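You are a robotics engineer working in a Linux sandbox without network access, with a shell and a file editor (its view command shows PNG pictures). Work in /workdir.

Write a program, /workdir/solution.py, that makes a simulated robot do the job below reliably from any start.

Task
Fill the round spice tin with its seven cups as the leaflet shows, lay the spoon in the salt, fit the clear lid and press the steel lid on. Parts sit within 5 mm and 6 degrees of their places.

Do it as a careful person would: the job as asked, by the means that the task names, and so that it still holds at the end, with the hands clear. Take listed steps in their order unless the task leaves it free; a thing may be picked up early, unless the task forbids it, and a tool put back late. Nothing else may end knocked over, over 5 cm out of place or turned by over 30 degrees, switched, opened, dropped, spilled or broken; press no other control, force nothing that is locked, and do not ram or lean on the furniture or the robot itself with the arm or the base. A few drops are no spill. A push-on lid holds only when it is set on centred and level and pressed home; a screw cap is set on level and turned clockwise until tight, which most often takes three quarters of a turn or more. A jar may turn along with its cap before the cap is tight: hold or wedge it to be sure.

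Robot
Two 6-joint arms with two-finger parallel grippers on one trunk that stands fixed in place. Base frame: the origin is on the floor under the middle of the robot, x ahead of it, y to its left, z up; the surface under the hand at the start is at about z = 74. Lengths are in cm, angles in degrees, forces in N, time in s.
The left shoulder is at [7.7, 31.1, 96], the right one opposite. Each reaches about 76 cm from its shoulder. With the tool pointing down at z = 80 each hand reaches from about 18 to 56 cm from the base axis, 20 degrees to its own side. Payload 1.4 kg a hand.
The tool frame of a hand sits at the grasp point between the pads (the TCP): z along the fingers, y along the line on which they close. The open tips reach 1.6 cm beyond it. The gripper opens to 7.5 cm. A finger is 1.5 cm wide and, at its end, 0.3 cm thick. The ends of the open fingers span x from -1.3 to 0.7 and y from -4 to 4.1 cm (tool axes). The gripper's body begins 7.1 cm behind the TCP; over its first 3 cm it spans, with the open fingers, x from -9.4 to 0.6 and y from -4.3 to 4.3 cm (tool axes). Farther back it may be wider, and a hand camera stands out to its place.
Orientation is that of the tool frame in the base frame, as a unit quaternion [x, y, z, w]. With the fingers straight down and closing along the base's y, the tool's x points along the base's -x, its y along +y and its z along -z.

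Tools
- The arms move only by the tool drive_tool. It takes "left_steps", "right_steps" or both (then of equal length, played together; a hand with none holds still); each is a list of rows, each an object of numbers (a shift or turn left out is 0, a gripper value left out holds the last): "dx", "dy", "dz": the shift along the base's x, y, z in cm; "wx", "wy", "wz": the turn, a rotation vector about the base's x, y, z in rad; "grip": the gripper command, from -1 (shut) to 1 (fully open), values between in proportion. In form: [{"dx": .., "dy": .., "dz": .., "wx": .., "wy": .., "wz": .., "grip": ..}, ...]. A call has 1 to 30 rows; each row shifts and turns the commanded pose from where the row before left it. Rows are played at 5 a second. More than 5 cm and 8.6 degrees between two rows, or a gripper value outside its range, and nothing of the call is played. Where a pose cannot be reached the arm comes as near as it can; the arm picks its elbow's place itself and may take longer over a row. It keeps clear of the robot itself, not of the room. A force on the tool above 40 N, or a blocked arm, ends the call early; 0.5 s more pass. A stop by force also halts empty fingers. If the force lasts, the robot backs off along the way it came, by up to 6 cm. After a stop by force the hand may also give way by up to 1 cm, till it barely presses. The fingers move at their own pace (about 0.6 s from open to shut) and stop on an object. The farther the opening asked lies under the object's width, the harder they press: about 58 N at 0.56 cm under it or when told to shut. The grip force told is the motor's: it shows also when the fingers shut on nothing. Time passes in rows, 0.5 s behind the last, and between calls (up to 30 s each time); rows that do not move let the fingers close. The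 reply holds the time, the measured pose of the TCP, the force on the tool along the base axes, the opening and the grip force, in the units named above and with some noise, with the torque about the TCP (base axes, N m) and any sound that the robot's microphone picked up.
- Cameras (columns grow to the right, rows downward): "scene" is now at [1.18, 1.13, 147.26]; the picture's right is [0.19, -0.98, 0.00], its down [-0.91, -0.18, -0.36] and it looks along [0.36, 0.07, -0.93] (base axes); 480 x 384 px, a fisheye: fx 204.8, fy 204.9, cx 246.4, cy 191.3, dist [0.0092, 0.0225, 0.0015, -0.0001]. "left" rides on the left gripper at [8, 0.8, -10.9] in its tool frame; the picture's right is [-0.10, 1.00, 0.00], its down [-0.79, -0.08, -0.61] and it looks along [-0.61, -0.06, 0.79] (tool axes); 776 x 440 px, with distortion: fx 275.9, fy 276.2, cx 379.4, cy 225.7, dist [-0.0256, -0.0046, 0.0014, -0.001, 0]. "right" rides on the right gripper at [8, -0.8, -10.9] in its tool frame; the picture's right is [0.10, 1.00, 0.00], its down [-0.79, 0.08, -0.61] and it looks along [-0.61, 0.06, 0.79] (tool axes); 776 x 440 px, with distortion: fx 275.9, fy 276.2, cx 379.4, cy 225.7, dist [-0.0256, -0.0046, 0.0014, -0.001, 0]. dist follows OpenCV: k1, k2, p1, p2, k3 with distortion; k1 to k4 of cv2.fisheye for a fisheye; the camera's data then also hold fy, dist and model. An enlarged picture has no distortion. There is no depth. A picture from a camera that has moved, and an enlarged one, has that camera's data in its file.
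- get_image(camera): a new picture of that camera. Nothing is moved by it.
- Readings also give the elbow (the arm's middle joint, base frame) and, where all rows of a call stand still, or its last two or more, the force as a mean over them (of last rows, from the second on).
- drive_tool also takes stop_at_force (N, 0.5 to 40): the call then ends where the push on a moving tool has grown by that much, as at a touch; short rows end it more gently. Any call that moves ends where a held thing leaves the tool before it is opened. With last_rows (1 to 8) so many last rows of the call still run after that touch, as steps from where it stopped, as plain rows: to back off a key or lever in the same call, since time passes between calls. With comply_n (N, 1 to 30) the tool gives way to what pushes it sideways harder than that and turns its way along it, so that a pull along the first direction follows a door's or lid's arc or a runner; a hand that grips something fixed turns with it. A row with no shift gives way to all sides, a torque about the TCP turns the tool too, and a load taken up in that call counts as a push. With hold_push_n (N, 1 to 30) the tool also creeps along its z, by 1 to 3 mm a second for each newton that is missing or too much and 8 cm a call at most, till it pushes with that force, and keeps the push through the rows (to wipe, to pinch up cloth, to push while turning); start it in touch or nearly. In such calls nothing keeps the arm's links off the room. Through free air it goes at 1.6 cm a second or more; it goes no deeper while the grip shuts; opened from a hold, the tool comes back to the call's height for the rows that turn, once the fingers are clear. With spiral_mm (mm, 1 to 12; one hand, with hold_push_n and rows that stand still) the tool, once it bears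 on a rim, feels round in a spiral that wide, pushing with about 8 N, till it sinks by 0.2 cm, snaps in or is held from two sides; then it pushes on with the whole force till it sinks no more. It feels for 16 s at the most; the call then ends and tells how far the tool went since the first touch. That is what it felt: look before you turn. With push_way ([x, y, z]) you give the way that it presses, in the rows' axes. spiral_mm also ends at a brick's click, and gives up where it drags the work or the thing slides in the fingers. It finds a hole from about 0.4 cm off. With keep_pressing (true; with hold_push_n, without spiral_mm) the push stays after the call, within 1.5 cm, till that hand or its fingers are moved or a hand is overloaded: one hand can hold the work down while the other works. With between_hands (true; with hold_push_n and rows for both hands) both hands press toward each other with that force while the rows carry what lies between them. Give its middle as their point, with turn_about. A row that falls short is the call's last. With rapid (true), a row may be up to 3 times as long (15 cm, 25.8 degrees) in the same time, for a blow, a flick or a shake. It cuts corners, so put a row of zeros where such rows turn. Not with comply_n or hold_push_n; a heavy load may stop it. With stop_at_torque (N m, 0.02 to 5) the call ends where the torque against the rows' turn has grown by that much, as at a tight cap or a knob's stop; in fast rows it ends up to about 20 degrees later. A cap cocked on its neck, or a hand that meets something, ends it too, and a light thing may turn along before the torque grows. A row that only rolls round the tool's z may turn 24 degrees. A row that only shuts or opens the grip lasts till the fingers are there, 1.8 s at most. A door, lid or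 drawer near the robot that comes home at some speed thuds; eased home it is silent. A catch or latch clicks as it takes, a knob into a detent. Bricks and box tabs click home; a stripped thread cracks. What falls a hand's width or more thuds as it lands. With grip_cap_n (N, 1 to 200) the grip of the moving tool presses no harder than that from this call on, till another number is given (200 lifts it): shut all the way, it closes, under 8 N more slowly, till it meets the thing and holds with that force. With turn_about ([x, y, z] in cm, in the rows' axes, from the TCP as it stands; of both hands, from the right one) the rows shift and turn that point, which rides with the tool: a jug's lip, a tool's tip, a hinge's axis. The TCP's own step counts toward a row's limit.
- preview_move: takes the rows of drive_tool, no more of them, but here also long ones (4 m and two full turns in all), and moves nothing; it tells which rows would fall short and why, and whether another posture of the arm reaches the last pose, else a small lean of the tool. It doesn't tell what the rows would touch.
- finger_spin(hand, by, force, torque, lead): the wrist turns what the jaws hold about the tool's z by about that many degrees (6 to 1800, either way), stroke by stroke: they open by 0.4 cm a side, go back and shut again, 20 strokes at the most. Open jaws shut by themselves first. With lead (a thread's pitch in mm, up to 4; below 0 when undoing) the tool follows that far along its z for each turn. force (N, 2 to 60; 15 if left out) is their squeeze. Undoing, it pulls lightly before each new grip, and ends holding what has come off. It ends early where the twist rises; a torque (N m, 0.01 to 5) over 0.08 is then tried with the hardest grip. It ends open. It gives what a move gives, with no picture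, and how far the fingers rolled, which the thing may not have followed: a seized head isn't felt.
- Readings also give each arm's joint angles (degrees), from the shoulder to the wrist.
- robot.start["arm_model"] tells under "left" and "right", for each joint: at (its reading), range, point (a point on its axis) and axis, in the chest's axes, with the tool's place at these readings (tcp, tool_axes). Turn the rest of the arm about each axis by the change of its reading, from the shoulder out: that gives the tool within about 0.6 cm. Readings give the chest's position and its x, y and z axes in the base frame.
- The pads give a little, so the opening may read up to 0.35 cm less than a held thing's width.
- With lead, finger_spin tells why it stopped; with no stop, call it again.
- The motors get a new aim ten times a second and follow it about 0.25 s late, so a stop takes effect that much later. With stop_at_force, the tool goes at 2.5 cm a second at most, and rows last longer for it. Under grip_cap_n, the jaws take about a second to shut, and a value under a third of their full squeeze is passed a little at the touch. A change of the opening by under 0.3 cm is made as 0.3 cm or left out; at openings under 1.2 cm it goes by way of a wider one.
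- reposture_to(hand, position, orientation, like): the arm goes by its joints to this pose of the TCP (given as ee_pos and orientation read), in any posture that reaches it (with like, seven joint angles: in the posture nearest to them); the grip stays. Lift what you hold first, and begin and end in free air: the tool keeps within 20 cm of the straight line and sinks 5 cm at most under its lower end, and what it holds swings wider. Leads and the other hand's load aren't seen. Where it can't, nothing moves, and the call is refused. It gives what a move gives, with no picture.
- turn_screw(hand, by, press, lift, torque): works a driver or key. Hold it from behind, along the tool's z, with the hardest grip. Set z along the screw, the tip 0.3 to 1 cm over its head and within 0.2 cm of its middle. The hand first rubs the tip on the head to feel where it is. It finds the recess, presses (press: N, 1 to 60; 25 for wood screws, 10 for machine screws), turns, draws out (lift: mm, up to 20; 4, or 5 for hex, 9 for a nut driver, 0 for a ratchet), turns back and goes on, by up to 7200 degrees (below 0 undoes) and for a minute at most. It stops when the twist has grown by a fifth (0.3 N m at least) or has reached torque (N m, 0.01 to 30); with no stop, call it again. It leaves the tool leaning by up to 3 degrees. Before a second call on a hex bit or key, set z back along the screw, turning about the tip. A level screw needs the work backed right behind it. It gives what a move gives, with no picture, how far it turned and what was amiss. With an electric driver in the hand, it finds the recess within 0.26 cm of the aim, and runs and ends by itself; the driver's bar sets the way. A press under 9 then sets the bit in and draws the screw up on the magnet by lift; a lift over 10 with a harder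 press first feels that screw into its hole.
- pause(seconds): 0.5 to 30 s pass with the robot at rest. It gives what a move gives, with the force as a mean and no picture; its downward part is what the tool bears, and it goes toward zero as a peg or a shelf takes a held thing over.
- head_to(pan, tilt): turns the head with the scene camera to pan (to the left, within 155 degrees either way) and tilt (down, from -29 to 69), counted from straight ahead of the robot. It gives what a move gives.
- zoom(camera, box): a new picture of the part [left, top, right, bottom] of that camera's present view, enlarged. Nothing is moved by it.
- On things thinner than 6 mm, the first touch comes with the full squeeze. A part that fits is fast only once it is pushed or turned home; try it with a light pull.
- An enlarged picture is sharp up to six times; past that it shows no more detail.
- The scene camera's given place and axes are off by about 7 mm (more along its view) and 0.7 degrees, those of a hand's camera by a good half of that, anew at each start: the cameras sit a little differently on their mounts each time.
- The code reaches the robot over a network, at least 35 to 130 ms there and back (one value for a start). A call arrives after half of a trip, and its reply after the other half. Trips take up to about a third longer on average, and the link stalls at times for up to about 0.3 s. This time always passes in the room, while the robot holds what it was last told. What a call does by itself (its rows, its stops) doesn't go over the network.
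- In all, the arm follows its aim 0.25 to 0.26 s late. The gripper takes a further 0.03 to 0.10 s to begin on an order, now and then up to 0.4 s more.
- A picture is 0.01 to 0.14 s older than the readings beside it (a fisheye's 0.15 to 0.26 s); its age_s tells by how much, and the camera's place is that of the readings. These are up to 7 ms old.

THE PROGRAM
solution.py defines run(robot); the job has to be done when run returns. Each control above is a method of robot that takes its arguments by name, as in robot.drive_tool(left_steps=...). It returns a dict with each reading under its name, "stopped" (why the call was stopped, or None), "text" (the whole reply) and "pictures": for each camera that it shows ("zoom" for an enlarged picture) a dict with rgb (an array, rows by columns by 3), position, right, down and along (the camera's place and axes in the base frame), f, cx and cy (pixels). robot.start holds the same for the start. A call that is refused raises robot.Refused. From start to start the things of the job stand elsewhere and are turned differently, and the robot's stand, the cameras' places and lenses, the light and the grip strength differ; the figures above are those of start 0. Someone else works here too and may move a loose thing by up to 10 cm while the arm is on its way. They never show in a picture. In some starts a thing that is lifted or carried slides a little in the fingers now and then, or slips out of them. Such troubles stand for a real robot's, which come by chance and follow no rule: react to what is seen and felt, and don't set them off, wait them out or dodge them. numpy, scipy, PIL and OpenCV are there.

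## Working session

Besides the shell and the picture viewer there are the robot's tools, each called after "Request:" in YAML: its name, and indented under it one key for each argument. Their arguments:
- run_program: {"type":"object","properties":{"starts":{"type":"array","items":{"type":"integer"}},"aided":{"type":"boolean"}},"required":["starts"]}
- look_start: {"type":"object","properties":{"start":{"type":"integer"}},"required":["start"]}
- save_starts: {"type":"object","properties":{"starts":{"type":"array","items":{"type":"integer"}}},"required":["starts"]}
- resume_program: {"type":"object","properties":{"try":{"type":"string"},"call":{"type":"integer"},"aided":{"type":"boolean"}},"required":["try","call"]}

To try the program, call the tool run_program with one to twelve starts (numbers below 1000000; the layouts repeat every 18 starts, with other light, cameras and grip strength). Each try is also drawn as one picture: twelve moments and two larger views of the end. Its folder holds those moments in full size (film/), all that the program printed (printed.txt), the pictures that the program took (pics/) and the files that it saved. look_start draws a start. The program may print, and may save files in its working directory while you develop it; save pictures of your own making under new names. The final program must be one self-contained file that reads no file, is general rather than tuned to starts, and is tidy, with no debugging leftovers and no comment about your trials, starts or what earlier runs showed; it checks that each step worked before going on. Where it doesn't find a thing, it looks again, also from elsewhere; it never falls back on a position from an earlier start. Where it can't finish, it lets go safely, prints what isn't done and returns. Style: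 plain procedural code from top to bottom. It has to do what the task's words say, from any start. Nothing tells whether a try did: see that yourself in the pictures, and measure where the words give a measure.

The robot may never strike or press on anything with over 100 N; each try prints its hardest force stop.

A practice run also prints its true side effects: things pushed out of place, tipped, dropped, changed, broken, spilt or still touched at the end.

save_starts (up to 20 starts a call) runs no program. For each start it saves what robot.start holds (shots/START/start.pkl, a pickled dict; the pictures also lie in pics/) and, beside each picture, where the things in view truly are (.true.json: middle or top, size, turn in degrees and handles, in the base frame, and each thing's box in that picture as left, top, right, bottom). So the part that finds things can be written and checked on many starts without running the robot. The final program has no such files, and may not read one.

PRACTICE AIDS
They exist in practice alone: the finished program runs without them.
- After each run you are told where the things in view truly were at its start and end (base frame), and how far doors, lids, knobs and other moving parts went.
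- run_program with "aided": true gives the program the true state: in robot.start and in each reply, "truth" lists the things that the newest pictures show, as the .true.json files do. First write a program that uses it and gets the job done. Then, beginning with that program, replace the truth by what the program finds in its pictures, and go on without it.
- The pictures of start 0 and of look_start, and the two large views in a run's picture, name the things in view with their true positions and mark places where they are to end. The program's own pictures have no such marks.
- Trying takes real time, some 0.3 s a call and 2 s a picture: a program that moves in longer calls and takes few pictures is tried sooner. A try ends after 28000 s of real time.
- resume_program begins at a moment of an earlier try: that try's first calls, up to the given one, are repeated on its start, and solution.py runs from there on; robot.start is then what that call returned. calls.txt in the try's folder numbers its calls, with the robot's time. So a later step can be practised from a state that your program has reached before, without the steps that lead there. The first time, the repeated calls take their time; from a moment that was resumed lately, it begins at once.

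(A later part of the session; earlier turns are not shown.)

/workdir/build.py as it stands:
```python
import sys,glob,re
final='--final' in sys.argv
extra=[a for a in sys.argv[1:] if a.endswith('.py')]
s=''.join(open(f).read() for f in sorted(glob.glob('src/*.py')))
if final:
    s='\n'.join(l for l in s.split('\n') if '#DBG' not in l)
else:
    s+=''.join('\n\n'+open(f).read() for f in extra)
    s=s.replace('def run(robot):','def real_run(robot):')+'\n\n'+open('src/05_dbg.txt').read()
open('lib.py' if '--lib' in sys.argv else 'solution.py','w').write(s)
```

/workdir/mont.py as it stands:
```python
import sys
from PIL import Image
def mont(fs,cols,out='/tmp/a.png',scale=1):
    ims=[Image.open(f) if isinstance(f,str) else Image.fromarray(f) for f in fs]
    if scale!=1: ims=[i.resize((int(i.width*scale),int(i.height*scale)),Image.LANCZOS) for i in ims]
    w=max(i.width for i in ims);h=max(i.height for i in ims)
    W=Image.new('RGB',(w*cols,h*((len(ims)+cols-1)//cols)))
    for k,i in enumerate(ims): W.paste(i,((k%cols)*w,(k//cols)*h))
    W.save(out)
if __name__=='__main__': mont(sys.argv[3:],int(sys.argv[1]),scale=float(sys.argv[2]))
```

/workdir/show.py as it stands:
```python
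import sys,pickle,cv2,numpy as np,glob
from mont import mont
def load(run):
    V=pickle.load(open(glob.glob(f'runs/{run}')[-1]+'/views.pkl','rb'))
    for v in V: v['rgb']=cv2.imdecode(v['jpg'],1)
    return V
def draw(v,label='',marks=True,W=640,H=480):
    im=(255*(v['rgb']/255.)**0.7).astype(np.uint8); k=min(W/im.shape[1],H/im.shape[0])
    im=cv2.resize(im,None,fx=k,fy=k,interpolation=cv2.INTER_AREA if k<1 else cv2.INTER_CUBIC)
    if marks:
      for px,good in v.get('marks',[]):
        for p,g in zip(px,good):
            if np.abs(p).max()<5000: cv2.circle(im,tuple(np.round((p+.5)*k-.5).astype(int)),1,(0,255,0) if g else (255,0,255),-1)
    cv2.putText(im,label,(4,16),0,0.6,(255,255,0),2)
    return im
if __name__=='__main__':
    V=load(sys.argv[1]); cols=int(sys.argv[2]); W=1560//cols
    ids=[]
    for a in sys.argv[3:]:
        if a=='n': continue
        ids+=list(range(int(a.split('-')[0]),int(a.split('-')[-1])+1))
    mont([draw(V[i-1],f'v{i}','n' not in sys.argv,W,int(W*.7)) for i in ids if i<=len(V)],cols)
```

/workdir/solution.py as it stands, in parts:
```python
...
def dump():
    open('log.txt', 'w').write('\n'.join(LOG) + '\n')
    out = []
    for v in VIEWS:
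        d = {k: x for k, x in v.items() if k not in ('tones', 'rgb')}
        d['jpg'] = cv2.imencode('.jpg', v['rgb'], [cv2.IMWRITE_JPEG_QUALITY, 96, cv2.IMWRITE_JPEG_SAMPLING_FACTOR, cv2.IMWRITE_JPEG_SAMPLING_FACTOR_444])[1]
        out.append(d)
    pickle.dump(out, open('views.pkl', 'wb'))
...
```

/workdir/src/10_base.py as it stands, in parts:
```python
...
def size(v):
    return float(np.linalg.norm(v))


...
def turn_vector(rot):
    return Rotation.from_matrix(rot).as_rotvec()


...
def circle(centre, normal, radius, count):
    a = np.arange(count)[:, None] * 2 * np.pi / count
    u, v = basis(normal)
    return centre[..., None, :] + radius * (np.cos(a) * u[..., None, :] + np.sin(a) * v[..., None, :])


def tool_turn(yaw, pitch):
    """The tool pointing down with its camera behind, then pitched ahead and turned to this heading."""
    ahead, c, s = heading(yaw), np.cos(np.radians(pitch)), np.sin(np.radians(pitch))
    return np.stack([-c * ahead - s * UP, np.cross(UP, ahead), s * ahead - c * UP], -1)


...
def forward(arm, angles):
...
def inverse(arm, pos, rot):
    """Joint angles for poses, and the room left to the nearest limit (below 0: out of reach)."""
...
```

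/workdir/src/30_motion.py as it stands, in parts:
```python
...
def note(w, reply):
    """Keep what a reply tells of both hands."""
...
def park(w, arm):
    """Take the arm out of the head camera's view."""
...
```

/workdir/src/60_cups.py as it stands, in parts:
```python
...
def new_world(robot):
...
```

```bash
cd /workdir && cut -c1-210 runs/011_start8/log.txt
```

```text
  13.8 v0   survey [ 42.  -10.3  80.8] {}
  13.8 v0   ==== salt {'hand': 'left', 'pitch': 25, 'point': array([0.12, 0.  , 0.78]), 'start': np.float64(-25.0), 'end': np.float64(-50.0), 'room': np.float64(0.7419616473823827)} [ 42.   -10.3   76.15]
  22.3 v1   fingers left [-0.24  0.26  0.32] 0.48
  22.3 v2   rim 2.63 [-0.26  0.52 -0.7 ] 3.10 cover 0.94 of 1.00
  25.2 v2   go 2 [-0.02 -0.    0.05] [0.06 0.17 0.04] [-0.9, -0.2, 0.1]
  25.2 v3   rim 2.63 [-0.    0.04  0.06] 0.40 cover 0.97 of 1.00
  29.7 v3   go 4 [-0.02 -0.01  0.02] [-0.27 -0.06  0.  ] [0.3, -0.3, -0.3]
  29.7 v4   rim 2.63 [-0.09 -0.14  0.01] 0.10 cover 0.93 of 1.00
  30.9 v4   go 1 [-0.03 -0.02  0.03] [-0.04 -0.13  0.02] [0.4, 0.0, -0.4]
  33.7 v4   gap 0 5.33 16.50 [1.1, -0.1, -0.4]
  33.7 v4      truth salt cup [40.0, 12.5, 76.8] 0 -90.00
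  35.0 v4   go 1 [ 0.41 -0.19  0.38] [-0.34 -0.89  0.08] [3.2, -1.2, -1.4]
  35.0 v4      truth salt cup [39.6, 12.7, 78.4] 1 -90.00
  36.8 v4      truth salt cup [40.2, 12.4, 84.3] 0 -90.00
  36.8 v5   rim 2.63 [0.04 0.05 0.09] 0.10 cover 0.87 of 1.00
  36.8 v5   held (array([-0.02,  0.01, -0.08]), array([ 0., -0., -0.])) 5.33
  40.2 v6   rim 8.80 [0.24 0.37 0.27] 0.70 cover 0.57 of 0.75
  44.9 v6   go 4 [0.01 0.   0.01] [0.03 0.07 0.16] [1.6, -1.5, -1.2]
  44.9 v7   rim 8.80 [0.14 0.08 0.05] 0.10 cover 0.56 of 0.78
  44.9 v7   ring yaw []
  44.9 v8   rim 2.63 [-0.18  0.15  0.12] 1.20 cover 0.34 of 1.00
  44.9 v8   stage 7.80 0.12 est [ 41.92 -10.38  83.92] held [0.1  0.01 0.71] [-0.42 -0.   -0.91]
  44.9 v8      truth salt cup [41.9, -10.4, 83.9] 0 -115.00
  49.9 v8   go 4 [-0.01 -0.07  0.24] [-0.29 -0.04  0.15] [-1.4, 1.1, -1.4]
  49.9 v9   rim 8.80 [-0.08 -0.11 -0.01] 0.10 cover 0.61 of 0.89
  49.9 v9   ring yaw []
  49.9 v10  rim 2.63 [-0.04  0.04  0.03] 0.30 cover 0.67 of 1.00
  49.9 v10  stage 4.70 0.28 est [ 42.07 -10.08  80.67] held [0.14 0.   0.66] [-0.42 -0.   -0.91]
  49.9 v10     truth salt cup [42.1, -10.1, 80.6] 0 -115.00
  54.4 v10  go 4 [ 0.06 -0.03 -0.08] [ 0.07 -0.14  0.04] [-0.4, 0.7, -2.6]
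  54.4 v11  rim 8.80 [-0.05 -0.06 -0.01] 0.10 cover 0.59 of 0.87
  54.4 v12  rim 2.63 [ 0.02 -0.02 -0.01] 0.10 cover 0.72 of 1.00
  54.4 v12  stage 4.70 0.14 est [ 42.06 -10.22  80.95] held [0.13 0.01 0.68] [-0.42 -0.   -0.91]
  54.4 v12     truth salt cup [42.1, -10.3, 80.9] 0 -115.00
  59.1 v12  go 4 [ 0.05 -0.01 -0.1 ] [-0.24  0.06 -0.09] [-2.5, 3.5, -0.2]
  59.1 v13  rim 8.80 [-0.02 -0.07 -0.02] 0.20 cover 0.57 of 0.87
  59.1 v14  rim 2.63 [ 0.02 -0.02 -0.01] 0.10 cover 0.76 of 1.00
  59.1 v14  stage 4.70 0.15 est [ 42.07 -10.22  80.95] held [0.11 0.01 0.7 ] [-0.42 -0.   -0.91]
  59.1 v14     truth salt cup [42.1, -10.3, 80.9] 0 -115.00
  61.6 v14  go 2 [0.02 0.   0.06] [-0.05 -0.1  -0.11] [-0.2, 1.3, 0.1]
  61.6 v15  rim 8.80 [-0.02  0.02  0.01] 0.10 cover 0.62 of 0.87
  61.6 v16  rim 2.63 [-0.17  0.12  0.11] 1.10 cover 0.41 of 1.00
  61.6 v16  stage 4.70 0.17 est [ 41.89 -10.18  80.94] held [ 0.25 -0.04  0.52] [-0.43 -0.02 -0.9 ]
  61.6 v16     truth salt cup [42.1, -10.3, 80.8] 0 -115.00
  64.3 v16  go 2 [0.01 0.05 0.  ] [ 0.24 -0.14  0.05] [-9.4, 8.6, -1.3]
  64.3 v17  rim 8.80 [ 0.17  0.17 -0.03] 0.20 cover 0.61 of 0.85
  64.3 v18  rim 2.63 [ 0.15 -0.14 -0.06] 1.10 cover 0.76 of 1.00
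  64.3 v18  stage 4.70 0.37 est [ 42.04 -10.68  80.83] held [0.12 0.01 0.69] [-0.42 -0.   -0.91]
  64.3 v18     truth salt cup [42.0, -10.7, 80.8] 1 -115.00
  69.1 v18  go 4 [-0.02  0.06 -0.04] [ 0.04 -0.16 -0.01] [0.2, -0.9, -0.7]
  69.1 v19  rim 8.80 [-0.02  0.04 -0.07] 0.90 cover 0.48 of 1.00
  69.1 v20  rim 2.63 [-0.16  0.1   0.1 ] 1.40 cover 0.33 of 1.00
  69.1 v20  stage 1.20 0.15 est [ 42.11 -10.39  77.43] held [0.12 0.01 0.69] [-0.42 -0.   -0.91]
  69.1 v20     truth salt cup [42.1, -10.3, 77.4] 0 -115.00
  71.6 v20  go 2 [-0.01 -0.01  0.02] [-0.23  0.16 -0.  ] [-1.4, 2.1, -0.8]
  71.6 v21  rim 8.80 [-0.07 -0.15  0.12] 1.10 cover 0.51 of 1.00
  71.6 v22  rim 2.63 [-0.15  0.12  0.1 ] 1.10 cover 0.41 of 1.00
  71.6 v22  stage 1.20 0.30 est [ 41.93 -10.    77.31] held [ 0.25 -0.04  0.52] [-0.43 -0.02 -0.9 ]
  71.6 v22     truth salt cup [42.1, -10.2, 77.2] 1 -115.00
  76.0 v22  go 4 [-0.02  0.04 -0.05] [ 0.1   0.   -0.13] [-0.8, 0.5, -1.9]
  76.0 v23  rim 8.80 [ 0.05 -0.01 -0.01] 0.10 cover 0.52 of 1.00
  76.0 v24  rim 2.63 [ 0.01 -0.02  0.01] 0.20 cover 0.38 of 1.00
  76.0 v24  stage 1.20 0.10 est [ 42.04 -10.36  77.42] held [ 0.24 -0.04  0.53] [-0.43 -0.02 -0.9 ]
  76.0 v24     truth salt cup [42.2, -10.6, 77.3] 1 -115.00
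  77.5 v24  go 1 [-0.02  0.02 -0.02] [0.06 0.17 0.28] [1.9, -2.4, -1.5]
  77.5 v25  rim 8.80 [-0.03 -0.06 -0.1 ] 0.40 cover 0.42 of 1.00
  77.5 v26  rim 2.63 [ 0.07 -0.03 -0.04] 0.60 cover 0.47 of 1.00
  77.5 v26  stage 1.20 0.19 est [ 42.17 -10.28  77.44] held [ 0.19 -0.01  0.6 ] [-0.43 -0.01 -0.9 ]
  77.5 v26     truth salt cup [42.2, -10.6, 77.3] 1 -116.00
  81.9 v26  go 4 [-0.09  0.02 -0.06] [-0.05  0.28 -0.1 ] [-0.9, 1.8, 0.3]
  81.9 v27  rim 8.80 [-0.09  0.02  0.03] 0.70 cover 0.39 of 1.00
  81.9 v28  rim 2.63 [-0.11  0.05  0.07] 0.90 cover 0.37 of 1.00
  81.9 v28  stage 1.20 0.19 est [ 42.11 -10.28  77.5 ] held [ 0.26 -0.05  0.48] [-0.43 -0.02 -0.9 ]
  81.9 v28     truth salt cup [42.3, -10.5, 77.3] 1 -115.00
  86.7 v28  go 4 [-0.19  0.1  -0.29] [ 0.34  0.27 -0.16] [-0.9, 0.9, 3.1]
  86.7 v28     truth salt cup [42.3, -10.7, 76.3] 1 -115.00
  88.2 v28  gap 6.00 6.03 0.00 [-0.7, 0.4, 0.9]
  88.2 v28     truth salt cup [42.3, -10.7, 76.3] 0 -115.00
  91.0 v28  go 2 [ 0.04  0.09 -0.06] [ 0.04 -0.14  0.13] [-0.6, -0.1, -0.6]
  92.1 v28  go 1 [-0.07  0.06 -0.04] [0.15 0.06 0.01] [-0.9, 0.8, 0.2]
  93.7 v28  gap 7.50 7.51 0.10 [0.8, -1.4, -0.6]
  93.7 v28     truth salt cup [42.3, -10.7, 76.3] 0 -115.00
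 103.6 v28  survey [ 42.  -10.3  80.8] {'salt': array([ 0.3 , -0.4 ,  0.15])}
 103.6 v28  ==== fennel {'hand': 'left', 'pitch': 15, 'point': array([0.27, 0.  , 0.73]), 'start': np.float64(-20.0), 'end': np.float64(-60.0), 'room': np.float64(0.7596168366625197)} [39.13 -5.34 76.15]
 111.7 v29  fingers left [-0.25  0.26  0.32] 0.50
 111.7 v30  rim 2.63 [-0.3   0.45 -0.55] 2.50 cover 1.00 of 1.00
 116.5 v30  go 4 [-0.   -0.04 -0.03] [-0.04 -0.16  0.05] [-2.3, 1.6, -1.0]
 116.5 v31  rim 2.63 [0.05 0.12 0.16] 0.40 cover 1.00 of 1.00
 121.0 v31  go 4 [-0.05  0.03  0.03] [-0.06 -0.05  0.15] [-2.7, 1.1, 0.3]
 121.0 v32  rim 2.63 [-0.02 -0.05  0.02] 0.10 cover 1.00 of 1.00
 125.1 v32  go 4 [-0.04  0.02  0.03] [ 0.13  0.33 -0.09] [0.9, 0.2, -0.4]
 128.0 v32  gap 0 5.25 16.50 [1.0, 0.0, 0.7]
 128.0 v32     truth fennel cup [49.0, 12.7, 76.8] 0 -90.00
 129.4 v32  go 1 [0.07 0.   0.47] [-0.02 -0.11  0.  ] [1.6, -1.1, -1.4]
 129.4 v32     truth fennel cup [48.9, 12.7, 78.3] 0 -90.00
 130.9 v32     truth fennel cup [49.1, 12.6, 84.3] 0 -90.00
 130.9 v33  rim 2.63 [-0.1   0.07 -0.13] 0.40 cover 0.99 of 1.00
 130.9 v33  held (array([0.17, 0.  , 0.12]), array([-0.01, -0.  ,  0.  ])) 5.25
 134.2 v34  rim 8.80 [0.44 0.83 0.13] 1.70 cover 0.53 of 1.00
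 138.7 v34  go 4 [-0.04  0.04  0.03] [-0.08  0.09 -0.03] [1.7, -1.1, -1.1]
 138.7 v35  rim 8.80 [ 0.   -0.15  0.07] 1.80 cover 0.68 of 1.00
 138.7 v35  ring yaw []
 138.7 v36  rim 2.63 [ 0.    0.01 -0.01] 0.20 cover 0.94 of 1.00
 138.7 v36  stage 7.80 0.29 est [39.39 -5.26 84.02] held [0.45 0.   0.84] [-0.26  0.   -0.96]
 138.7 v36     truth fennel cup [39.6, -5.1, 84.0] 2 -130.00
 143.7 v36  go 4 [ 0.04 -0.05  0.19] [-0.15  0.09  0.1 ] [-7.7, 7.6, -0.1]
 143.7 v37  rim 8.80 [-0.05 -0.06 -0.1 ] 0.10 cover 0.55 of 1.00
 143.7 v37  ring yaw []
 143.7 v38  rim 2.63 [-0.09 -0.08 -0.  ] 0.00 cover 0.82 of 1.00
 143.7 v38  stage 4.70 0.14 est [39.13 -5.22 80.76] held [0.44 0.   0.85] [-0.26  0.   -0.96]
 143.7 v38     truth fennel cup [39.5, -5.1, 80.7] 0 -130.00
 145.2 v38  go 1 [ 0.02  0.01 -0.03] [-0.12  0.03  0.24] [-2.5, 2.1, 0.2]
 145.2 v39  rim 8.80 [-0.09 -0.13  0.03] 0.20 cover 0.54 of 1.00
 145.2 v40  rim 2.63 [ 0. -0.  0.] 0.10 cover 0.88 of 1.00
 145.2 v40  stage 4.70 0.21 est [39.29 -5.19 80.83] held [0.44 0.   0.85] [-0.26  0.   -0.97]
 145.2 v40     truth fennel cup [39.5, -5.1, 80.8] 0 -130.00
 149.6 v40  go 4 [-0.01  0.06 -0.2 ] [ 0.15 -0.07 -0.11] [-0.9, 0.9, -0.4]
 149.6 v41  rim 8.80 [0.04 0.05 0.03] 0.10 cover 0.57 of 1.00
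 149.6 v42  rim 2.63 [-0.    0.   -0.01] 0.00 cover 0.87 of 1.00
 149.6 v42  stage 4.70 0.21 est [39.17 -5.43 81.03] held [0.45 0.   0.85] [-0.26  0.   -0.97]
 149.6 v42     truth fennel cup [39.4, -5.3, 81.0] 0 -130.00
 153.0 v42  go 3 [ 0.05 -0.02  0.03] [-0.02 -0.12  0.1 ] [0.5, -0.5, -1.3]
 153.0 v43  rim 8.80 [ 0.05  0.06 -0.01] 0.00 cover 0.55 of 1.00
 153.0 v44  rim 2.63 [-0.  0.  0.] 0.10 cover 0.87 of 1.00
 153.0 v44  stage 4.70 0.06 est [39.08 -5.34 80.83] held [0.45 0.   0.84] [-0.26  0.   -0.97]
 153.0 v44     truth fennel cup [39.3, -5.3, 80.8] 0 -130.00
 155.9 v44  go 2 [0.01 0.02 0.04] [ 0.06 -0.15  0.01] [3.7, -4.8, -0.5]
 155.9 v45  rim 8.80 [0.06 0.03 0.  ] 0.20 cover 0.48 of 1.00
 155.9 v46  rim 2.63 [ 0.36 -0.51 -0.13] 8.30 cover 0.23 of 1.00
 155.9 v46  stage 1.20 0.11 est [39.07 -5.36 77.25] held [0.45 0.   0.84] [-0.26  0.   -0.97]
 155.9 v46     truth fennel cup [39.4, -5.3, 77.3] 0 -130.00
 159.3 v46  go 3 [ 0.02 -0.03  0.03] [ 0.18 -0.07 -0.25] [-1.4, 1.1, -1.8]
 159.3 v47  rim 8.80 [ 0.01 -0.03  0.02] 0.00 cover 0.50 of 1.00
 159.3 v48  rim 2.63 [ 0.38 -0.58 -0.18] 7.80 cover 0.24 of 1.00
 159.3 v48  stage 1.20 0.08 est [39.16 -5.27 77.33] held [0.45 0.   0.84] [-0.26  0.   -0.97]
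 159.3 v48     truth fennel cup [39.4, -5.2, 77.3] 0 -130.00
 163.9 v48  go 4 [ 0.28 -0.06  0.18] [-0.29 -0.47 -0.13] [-7.9, 7.6, -0.1]
 163.9 v49  rim 8.80 [-0.18 -0.12 -0.01] 0.10 cover 0.53 of 1.00
 163.9 v50  rim 2.63 [-0.06  0.14  0.1 ] 1.20 cover 0.42 of 1.00
 163.9 v50  stage 1.20 0.37 est [39.01 -5.   77.29] held [ 0.58 -0.02  0.74] [-0.25 -0.01 -0.97]
 163.9 v50     truth fennel cup [39.3, -5.0, 77.2] 1 -130.00
 167.3 v50  go 3 [-0.04 -0.02  0.02] [-0.21 -0.2  -0.01] [0.2, 0.3, 0.2]
 167.3 v51  rim 8.80 [0.06 0.05 0.04] 0.00 cover 0.52 of 1.00
 167.3 v52  rim 2.63 [ 0.36 -0.57 -0.26] 6.20 cover 0.41 of 1.00
 167.3 v52  stage 1.20 0.88 est [39.54 -5.93 77.04] held [-0.01  0.01  1.15] [-0.35  0.02 -0.94]
 167.3 v52     truth fennel cup [39.5, -5.4, 77.2] 1 -130.00
 171.7 v52  go 4 [-0.06  0.15 -0.18] [0.23 0.35 0.  ] [1.2, -1.4, -0.8]
 171.7 v53  rim 8.80 [ 0.07  0.16 -0.2 ] 0.20 cover 0.47 of 1.00
 171.7 v54  rim 2.63 [ 0.28 -0.24 -0.04] 3.30 cover 0.38 of 1.00
 171.7 v54  stage 1.20 0.76 est [39.44 -5.88 77.66] held [-0.32  0.13  1.31] [-0.4   0.03 -0.92]
 171.7 v54     truth fennel cup [39.3, -5.1, 77.8] 5 -130.00
 176.8 v54  go 4 [-0.02  0.05 -0.18] [ 0.09  0.07 -0.17] [1.8, -2.8, 1.8]
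 176.8 v54     truth fennel cup [39.0, -4.8, 76.6] 8 -130.00
 178.2 v54  gap 6.00 5.96 0.50 [-0.8, -1.5, 1.1]
 178.2 v54     truth fennel cup [39.0, -4.9, 76.3] 0 -133.00
 181.9 v54  go 3 [-0.15 -0.15 -0.17] [-0.34  0.04 -0.2 ] [5.3, -5.7, -1.4]
 183.1 v54  go 1 [0.12 0.16 0.12] [-0.01  0.03  0.15] [-4.8, 6.2, -1.4]
 184.6 v54  gap 7.50 7.47 0.10 [1.2, -1.1, -0.3]
 184.6 v54     truth fennel cup [38.8, -4.6, 76.3] 0 -133.00
 194.4 v54  survey [41.4 -9.6 80.8] {'salt': array([ 0.4 , -0.4 ,  0.15]), 'fennel': array([0.27, 0.04, 0.15])}
 194.4 v54  ==== chilli {'hand': 'left', 'pitch': 40, 'point': array([-0.68,  0.  ,  0.91]), 'start': np.float64(-10.0), 'end': np.float64(30.0), 'room': np.float64(0.22644741169994376)} [44.27 -4.64 76.15]
 201.8 v55  fingers left [-0.24  0.26  0.32] 0.54
 201.8 v56  rim 2.63 [-0.09 -0.06 -1.13] 3.00 cover 1.00 of 1.00
 204.8 v56  go 2 [-0.01  0.03  0.02] [-0.15  0.08  0.12] [-1.7, -0.4, 0.1]
 204.8 v57  rim 2.63 [-0.08  0.09  0.08] 0.20 cover 1.00 of 1.00
 208.3 v57  go 3 [-0.02 -0.    0.03] [-0.1  -0.14 -0.03] [-1.4, 0.0, 0.7]
 208.3 v58  rim 2.63 [-0.01 -0.01  0.02] 0.10 cover 0.97 of 1.00
 211.5 v58  gap 0 5.22 16.70 [-0.8, 0.2, 1.1]
 211.5 v58     truth chilli cup [58.5, 21.7, 76.0] 0 -122.00
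 212.8 v58  go 1 [ 0.43 -0.09  0.77] [-0.07 -1.2  -0.09] [0.6, -0.2, -1.3]
 212.8 v58     truth chilli cup [58.1, 21.8, 77.1] 1 -122.00
 214.6 v58     truth chilli cup [59.0, 21.7, 84.1] 1 -122.00
 214.6 v59  rim 2.63 [ 0.22 -0.05  0.05] 0.60 cover 0.49 of 1.00
 214.6 v59  held (array([-0.14, -0.04,  0.09]), array([-0.01, -0.  ,  0.01])) 5.22
 218.6 v60  rim 8.80 [2.01 0.35 0.58] 4.60 cover 0.33 of 0.70
 223.2 v60  go 4 [-0.03  0.02  0.28] [-0.22 -0.01  0.04] [0.2, 0.5, -1.9]
 223.2 v61  rim 8.80 [-0.9   0.3   0.24] 2.60 cover 0.34 of 0.60
 223.2 v62  rim 2.63 [-0.29 -0.09 -0.17] 0.90 cover 0.33 of 0.46
 223.2 v62  ring yaw [-2.96]
 223.2 v63  rim 2.63 [-0.08  0.01  0.04] 0.60 cover 0.68 of 1.00
 223.2 v63  stage 7.80 1.46 est [45.55 -5.25 83.49] held [-0.79  0.01  0.93] [-0.64 -0.01 -0.76]
 223.2 v63     truth chilli cup [45.5, -5.3, 83.7] 4 -81.00
 227.8 v63  go 4 [-0.05 -0.03 -0.09] [ 0.11  0.03 -0.03] [-5.2, 9.3, -1.7]
 227.8 v64  rim 8.80 [-0.18 -0.01 -0.04] 0.50 cover 0.33 of 0.61
 227.8 v65  rim 2.63 [-0.03 -0.11  0.1 ] 0.20 cover 0.56 of 1.00
 227.8 v65  stage 7.80 0.42 est [44.6  -4.61 84.19] held [-0.8   0.02  0.94] [-0.64 -0.01 -0.77]
 227.8 v65     truth chilli cup [44.4, -4.7, 84.3] 1 -78.00
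 232.2 v65  go 4 [ 0.04 -0.06  0.  ] [-0.01  0.08  0.19] [-2.8, 3.1, -0.5]
 232.2 v66  rim 8.80 [-0.02  0.02 -0.  ] 0.40 cover 0.26 of 0.62
 232.2 v67  rim 2.63 [-0.01 -0.02  0.02] 0.10 cover 0.61 of 1.00
 232.2 v67  stage 7.80 0.10 est [44.28 -4.6  84.05] held [-0.79  0.02  0.93] [-0.64 -0.01 -0.76]
 232.2 v67     truth chilli cup [44.1, -4.7, 84.2] 1 -78.00
 237.0 v67  go 4 [ 0.02 -0.04  0.19] [0.04 0.01 0.08] [-0.5, -0.2, 0.0]
 237.0 v68  rim 8.80 [ 0.18  0.21 -0.12] 2.50 cover 0.23 of 0.68
 237.0 v69  rim 8.80 [ 1.73  1.3  -0.23] 7.70 cover 0.19 of 0.95
 247.3 v69  survey [41.4 -9.6 80.8] {'salt': array([ 0.4 , -0.4 ,  0.15]), 'fennel': array([0.27, 0.04, 0.15])}
```

```bash
cd /workdir && python3 show.py 011_start8 3 8 15 16 20 21 35 46 61 68 n
```

```text
(no output)
```

View /tmp/a.png

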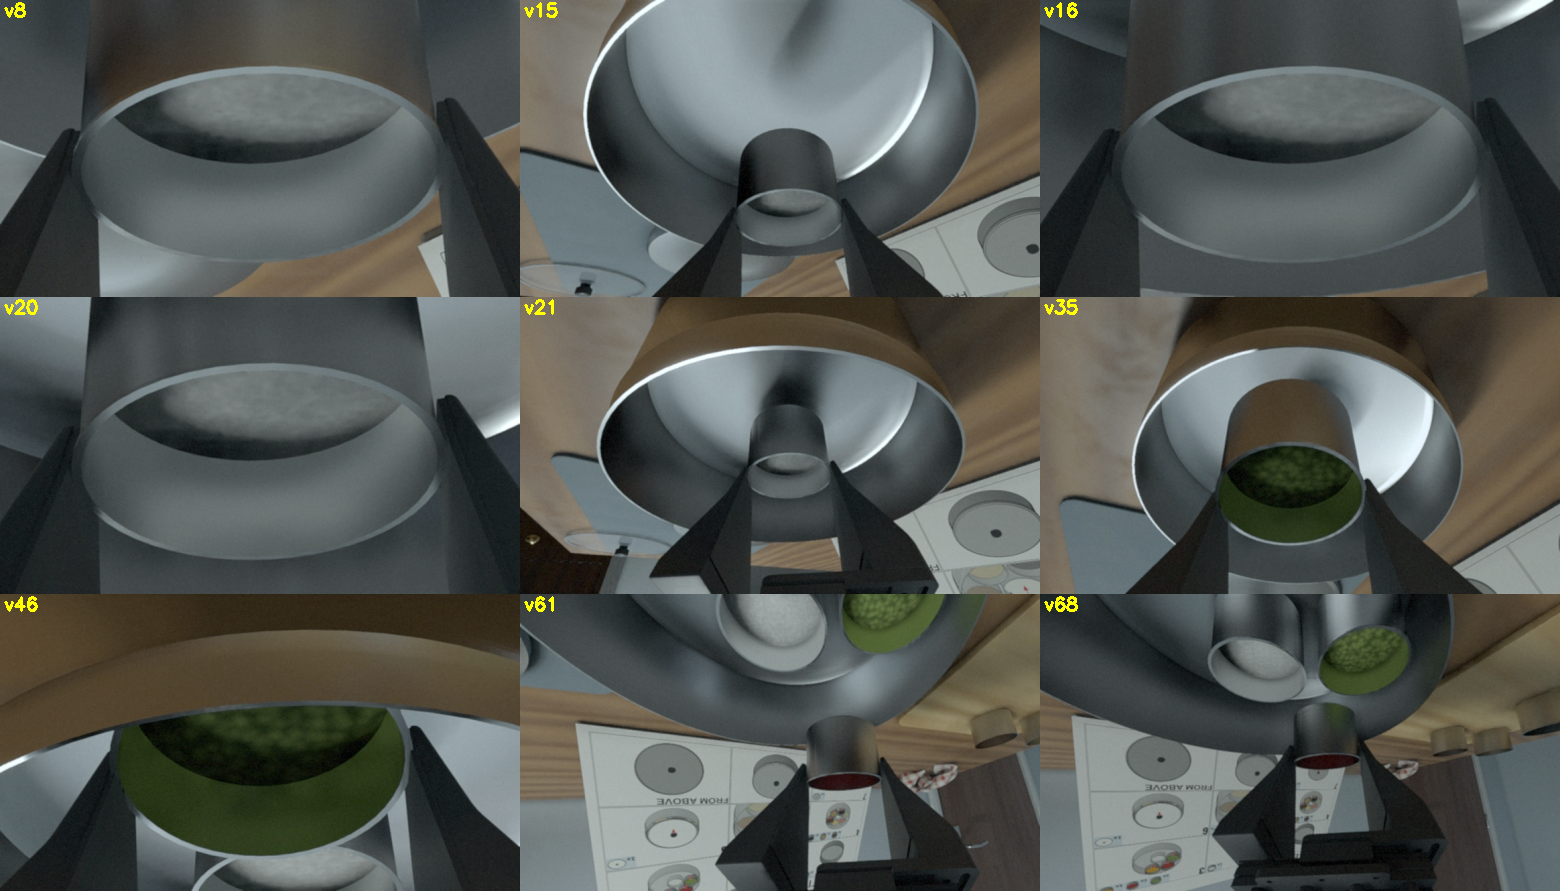

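```bash
cd /workdir && cat > x2.py <<'EOF'
def run(robot):
    w = new_world(robot); out = []
    for hand, P, R in (('left', np.array([45, 8, 88.]), tool_turn(-40, 20)), ('right', np.array([55, -10, 88.]), tool_turn(-10, 38))):
        arm = w[hand]
        cp, cr = arm['pos'].copy(), arm['rot'].copy()
        def cmd(p, r, extra=1):
            nonlocal cp, cr
            m = np.r_[p - cp, turn_vector(r @ cr.T)]
            n = int(max(size(m[:3]) / 3, size(m[3:]) / 0.12)) + 1
            rows = [dict(zip(("dx", "dy", "dz", "wx", "wy", "wz"), (m / n).tolist()))] * n + [{'dx': 0.}] * extra
            rep = note(w, robot.drive_tool(**{hand + '_steps': rows})); cp, cr = p, r
            out.append((hand, rep['time'], inverse(arm, cp, cr)[0], inverse(arm, arm['pos'], arm['rot'])[0], np.array(rep[hand + '_joint angles'])[[0, 1, 3, 4, 5, 6]], rep[hand + '_ft_force']))
        cmd(P, R); cmd(P, R, 10)
        q = inverse(arm, P, R)[0]
        for d in [0.15] * 12 + [0] * 3 + [-0.15] * 20 + [0] * 3 + [2, 0, 0, -2, 0, 0, 1, -1, 1, -1, 0.6, -0.6, 0.6, -0.6]:
            q = q + d
            cmd(*forward(arm, q)[:2])
        park(w, arm)
    pickle.dump(out, open('out.pkl', 'wb'))
EOF
python3 build.py x2.py
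```

```text
(no output)
```

Request:
run_program:
  starts: [8,21]

```text
start 8: the program ran to its end; ended at 130 s after 112 calls; force stops 0; side effects: none; picture: runs/012_start8/film.png
truly, at the start (base frame, cm): round spice tin middle [42.0, -10.3, 77.4], turned -91.0 degrees; salt cup middle [40.0, 12.5, 76.8], turned -90.0 degrees; turmeric cup middle [28.5, 21.2, 76.8], turned 93.0 degrees; chilli cup middle [58.6, 21.7, 76.0], turned -122.0 degrees; fennel cup middle [49.0, 12.5, 76.8], turned -90.0 degrees; mustard cup middle [37.6, 22.9, 76.8], turned 61.0 degrees; coriander cup middle [46.5, 30.6, 76.8], turned -142.0 degrees; cumin cup middle [49.0, 21.5, 76.8], turned -90.0 degrees; little spice spoon middle [30.2, 11.2, 75.2], turned -76.0 degrees; clear inner lid middle [30.6, -53.3, 75.5], turned 88.0 degrees; spice tin lid middle [45.9, -32.3, 76.1], turned 92.0 degrees; square beech board middle [40.0, 21.5, 74.4], turned -90.0 degrees; grey drying mat middle [41.4, -40.9, 74.2], turned -88.0 degrees; spice tin leaflet middle [74.0, -9.1, 87.3], turned -99.0 degrees
truly, at the end (base frame, cm): round spice tin middle [42.0, -10.3, 77.4], turned -91.0 degrees; salt cup middle [40.0, 12.5, 76.8], turned -90.0 degrees; turmeric cup middle [28.5, 21.2, 76.8], turned 93.0 degrees; chilli cup middle [58.6, 21.7, 76.0], turned -122.0 degrees; fennel cup middle [49.0, 12.5, 76.8], turned -90.0 degrees; mustard cup middle [37.6, 22.9, 76.8], turned 61.0 degrees; coriander cup middle [46.5, 30.6, 76.8], turned -142.0 degrees; cumin cup middle [49.0, 21.5, 76.8], turned -90.0 degrees; little spice spoon middle [30.2, 11.2, 75.2], turned -76.0 degrees; clear inner lid middle [30.6, -53.3, 75.5], turned 88.0 degrees; spice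 tin lid middle [45.9, -32.3, 76.1], turned 92.0 degrees; grey drying mat middle [41.4, -40.9, 74.2], turned -88.0 degrees

start 21: the program ran to its end; ended at 128 s after 112 calls; force stops 0; side effects: none; picture: runs/012_start21/film.png
truly, at the start (base frame, cm): round spice tin middle [43.5, -2.0, 77.4], turned -90.0 degrees; salt cup middle [40.0, 17.5, 76.8], turned -90.0 degrees; turmeric cup middle [29.5, 27.7, 76.8], turned 2.0 degrees; chilli cup middle [58.4, 36.9, 76.0], turned -141.0 degrees; fennel cup middle [49.0, 17.5, 76.8], turned -90.0 degrees; mustard cup middle [37.0, 41.7, 76.5], turned 172.0 degrees; coriander cup middle [27.6, 42.9, 76.4], turned -69.0 degrees; cumin cup middle [58.4, 24.2, 76.0], turned 138.0 degrees; little spice spoon middle [34.4, 17.5, 75.2], turned -90.0 degrees; clear inner lid middle [37.0, -45.9, 75.5], turned 67.0 degrees; spice tin lid middle [42.9, -24.3, 76.1], turned 86.0 degrees; grey drying mat middle [37.6, -32.5, 74.2], turned -94.0 degrees; square beech board middle [40.0, 26.5, 74.4], turned -90.0 degrees
truly, at the end (base frame, cm): round spice tin middle [43.5, -2.0, 77.4], turned -90.0 degrees; salt cup middle [40.0, 17.5, 76.8], turned -90.0 degrees; turmeric cup middle [29.5, 27.7, 76.8], turned 2.0 degrees; chilli cup middle [58.4, 36.9, 76.0], turned -141.0 degrees; fennel cup middle [49.0, 17.5, 76.8], turned -90.0 degrees; mustard cup middle [37.0, 41.7, 76.5], turned 172.0 degrees; coriander cup middle [27.6, 42.9, 76.4], turned -69.0 degrees; cumin cup middle [58.4, 24.2, 76.0], turned 138.0 degrees; little spice spoon middle [34.4, 17.5, 75.2], turned -90.0 degrees; clear inner lid middle [37.0, -45.9, 75.5], turned 67.0 degrees; spice tin lid middle [42.9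, -24.3, 76.1], turned 86.0 degrees; grey drying mat middle [37.6, -32.5, 74.2], turned -94.0 degrees; square beech board middle [40.0, 26.5, 74.4], turned -90.0 degrees
```

```bash
cd /workdir && python3 -c "import matplotlib; print(matplotlib.__version__)"; cat > /tmp/pl.py <<'EOF'
import pickle,numpy as np,cv2
im=np.full((900,1560,3),255,np.uint8)
for a,run in enumerate(('012_start8','012_start21')):
    O=pickle.load(open(f'runs/{run}/out.pkl','rb'))
    for b,h in enumerate(('left','right')):
        o=[x for x in O if x[0]==h]; C=np.array([x[2] for x in o]); Q=np.array([x[3] for x in o])
        for j in range(6):
            x0=j*260+5; y0=(a*2+b)*225+120
            cv2.putText(im,f'{h} J{j+1}',(x0,y0-100),0,0.5,(0,0,0),1)
            for g in (-1,0,1): cv2.line(im,(x0,y0-g*55),(x0+250,y0-g*55),(220,220,220),1)
            for Y,col in ((C,(200,0,0)),(Q,(0,0,255))):
                p=np.c_[x0+np.arange(len(o))*4.6,y0-(Y[:,j]-C[0,j])*55].astype(np.int32)
                cv2.polylines(im,[p],False,col,1,cv2.LINE_AA)
                for u in p: cv2.circle(im,tuple(u),1,col,-1)
cv2.imwrite('/tmp/a.png',im)
EOF
python3 /tmp/pl.py
```

```text
Traceback (most recent call last):
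  File "<string>", line 1, in <module>
    import matplotlib; print(matplotlib.__version__)
    ^^^^^^^^^^^^^^^^^
ModuleNotFoundError: No module named 'matplotlib'
```

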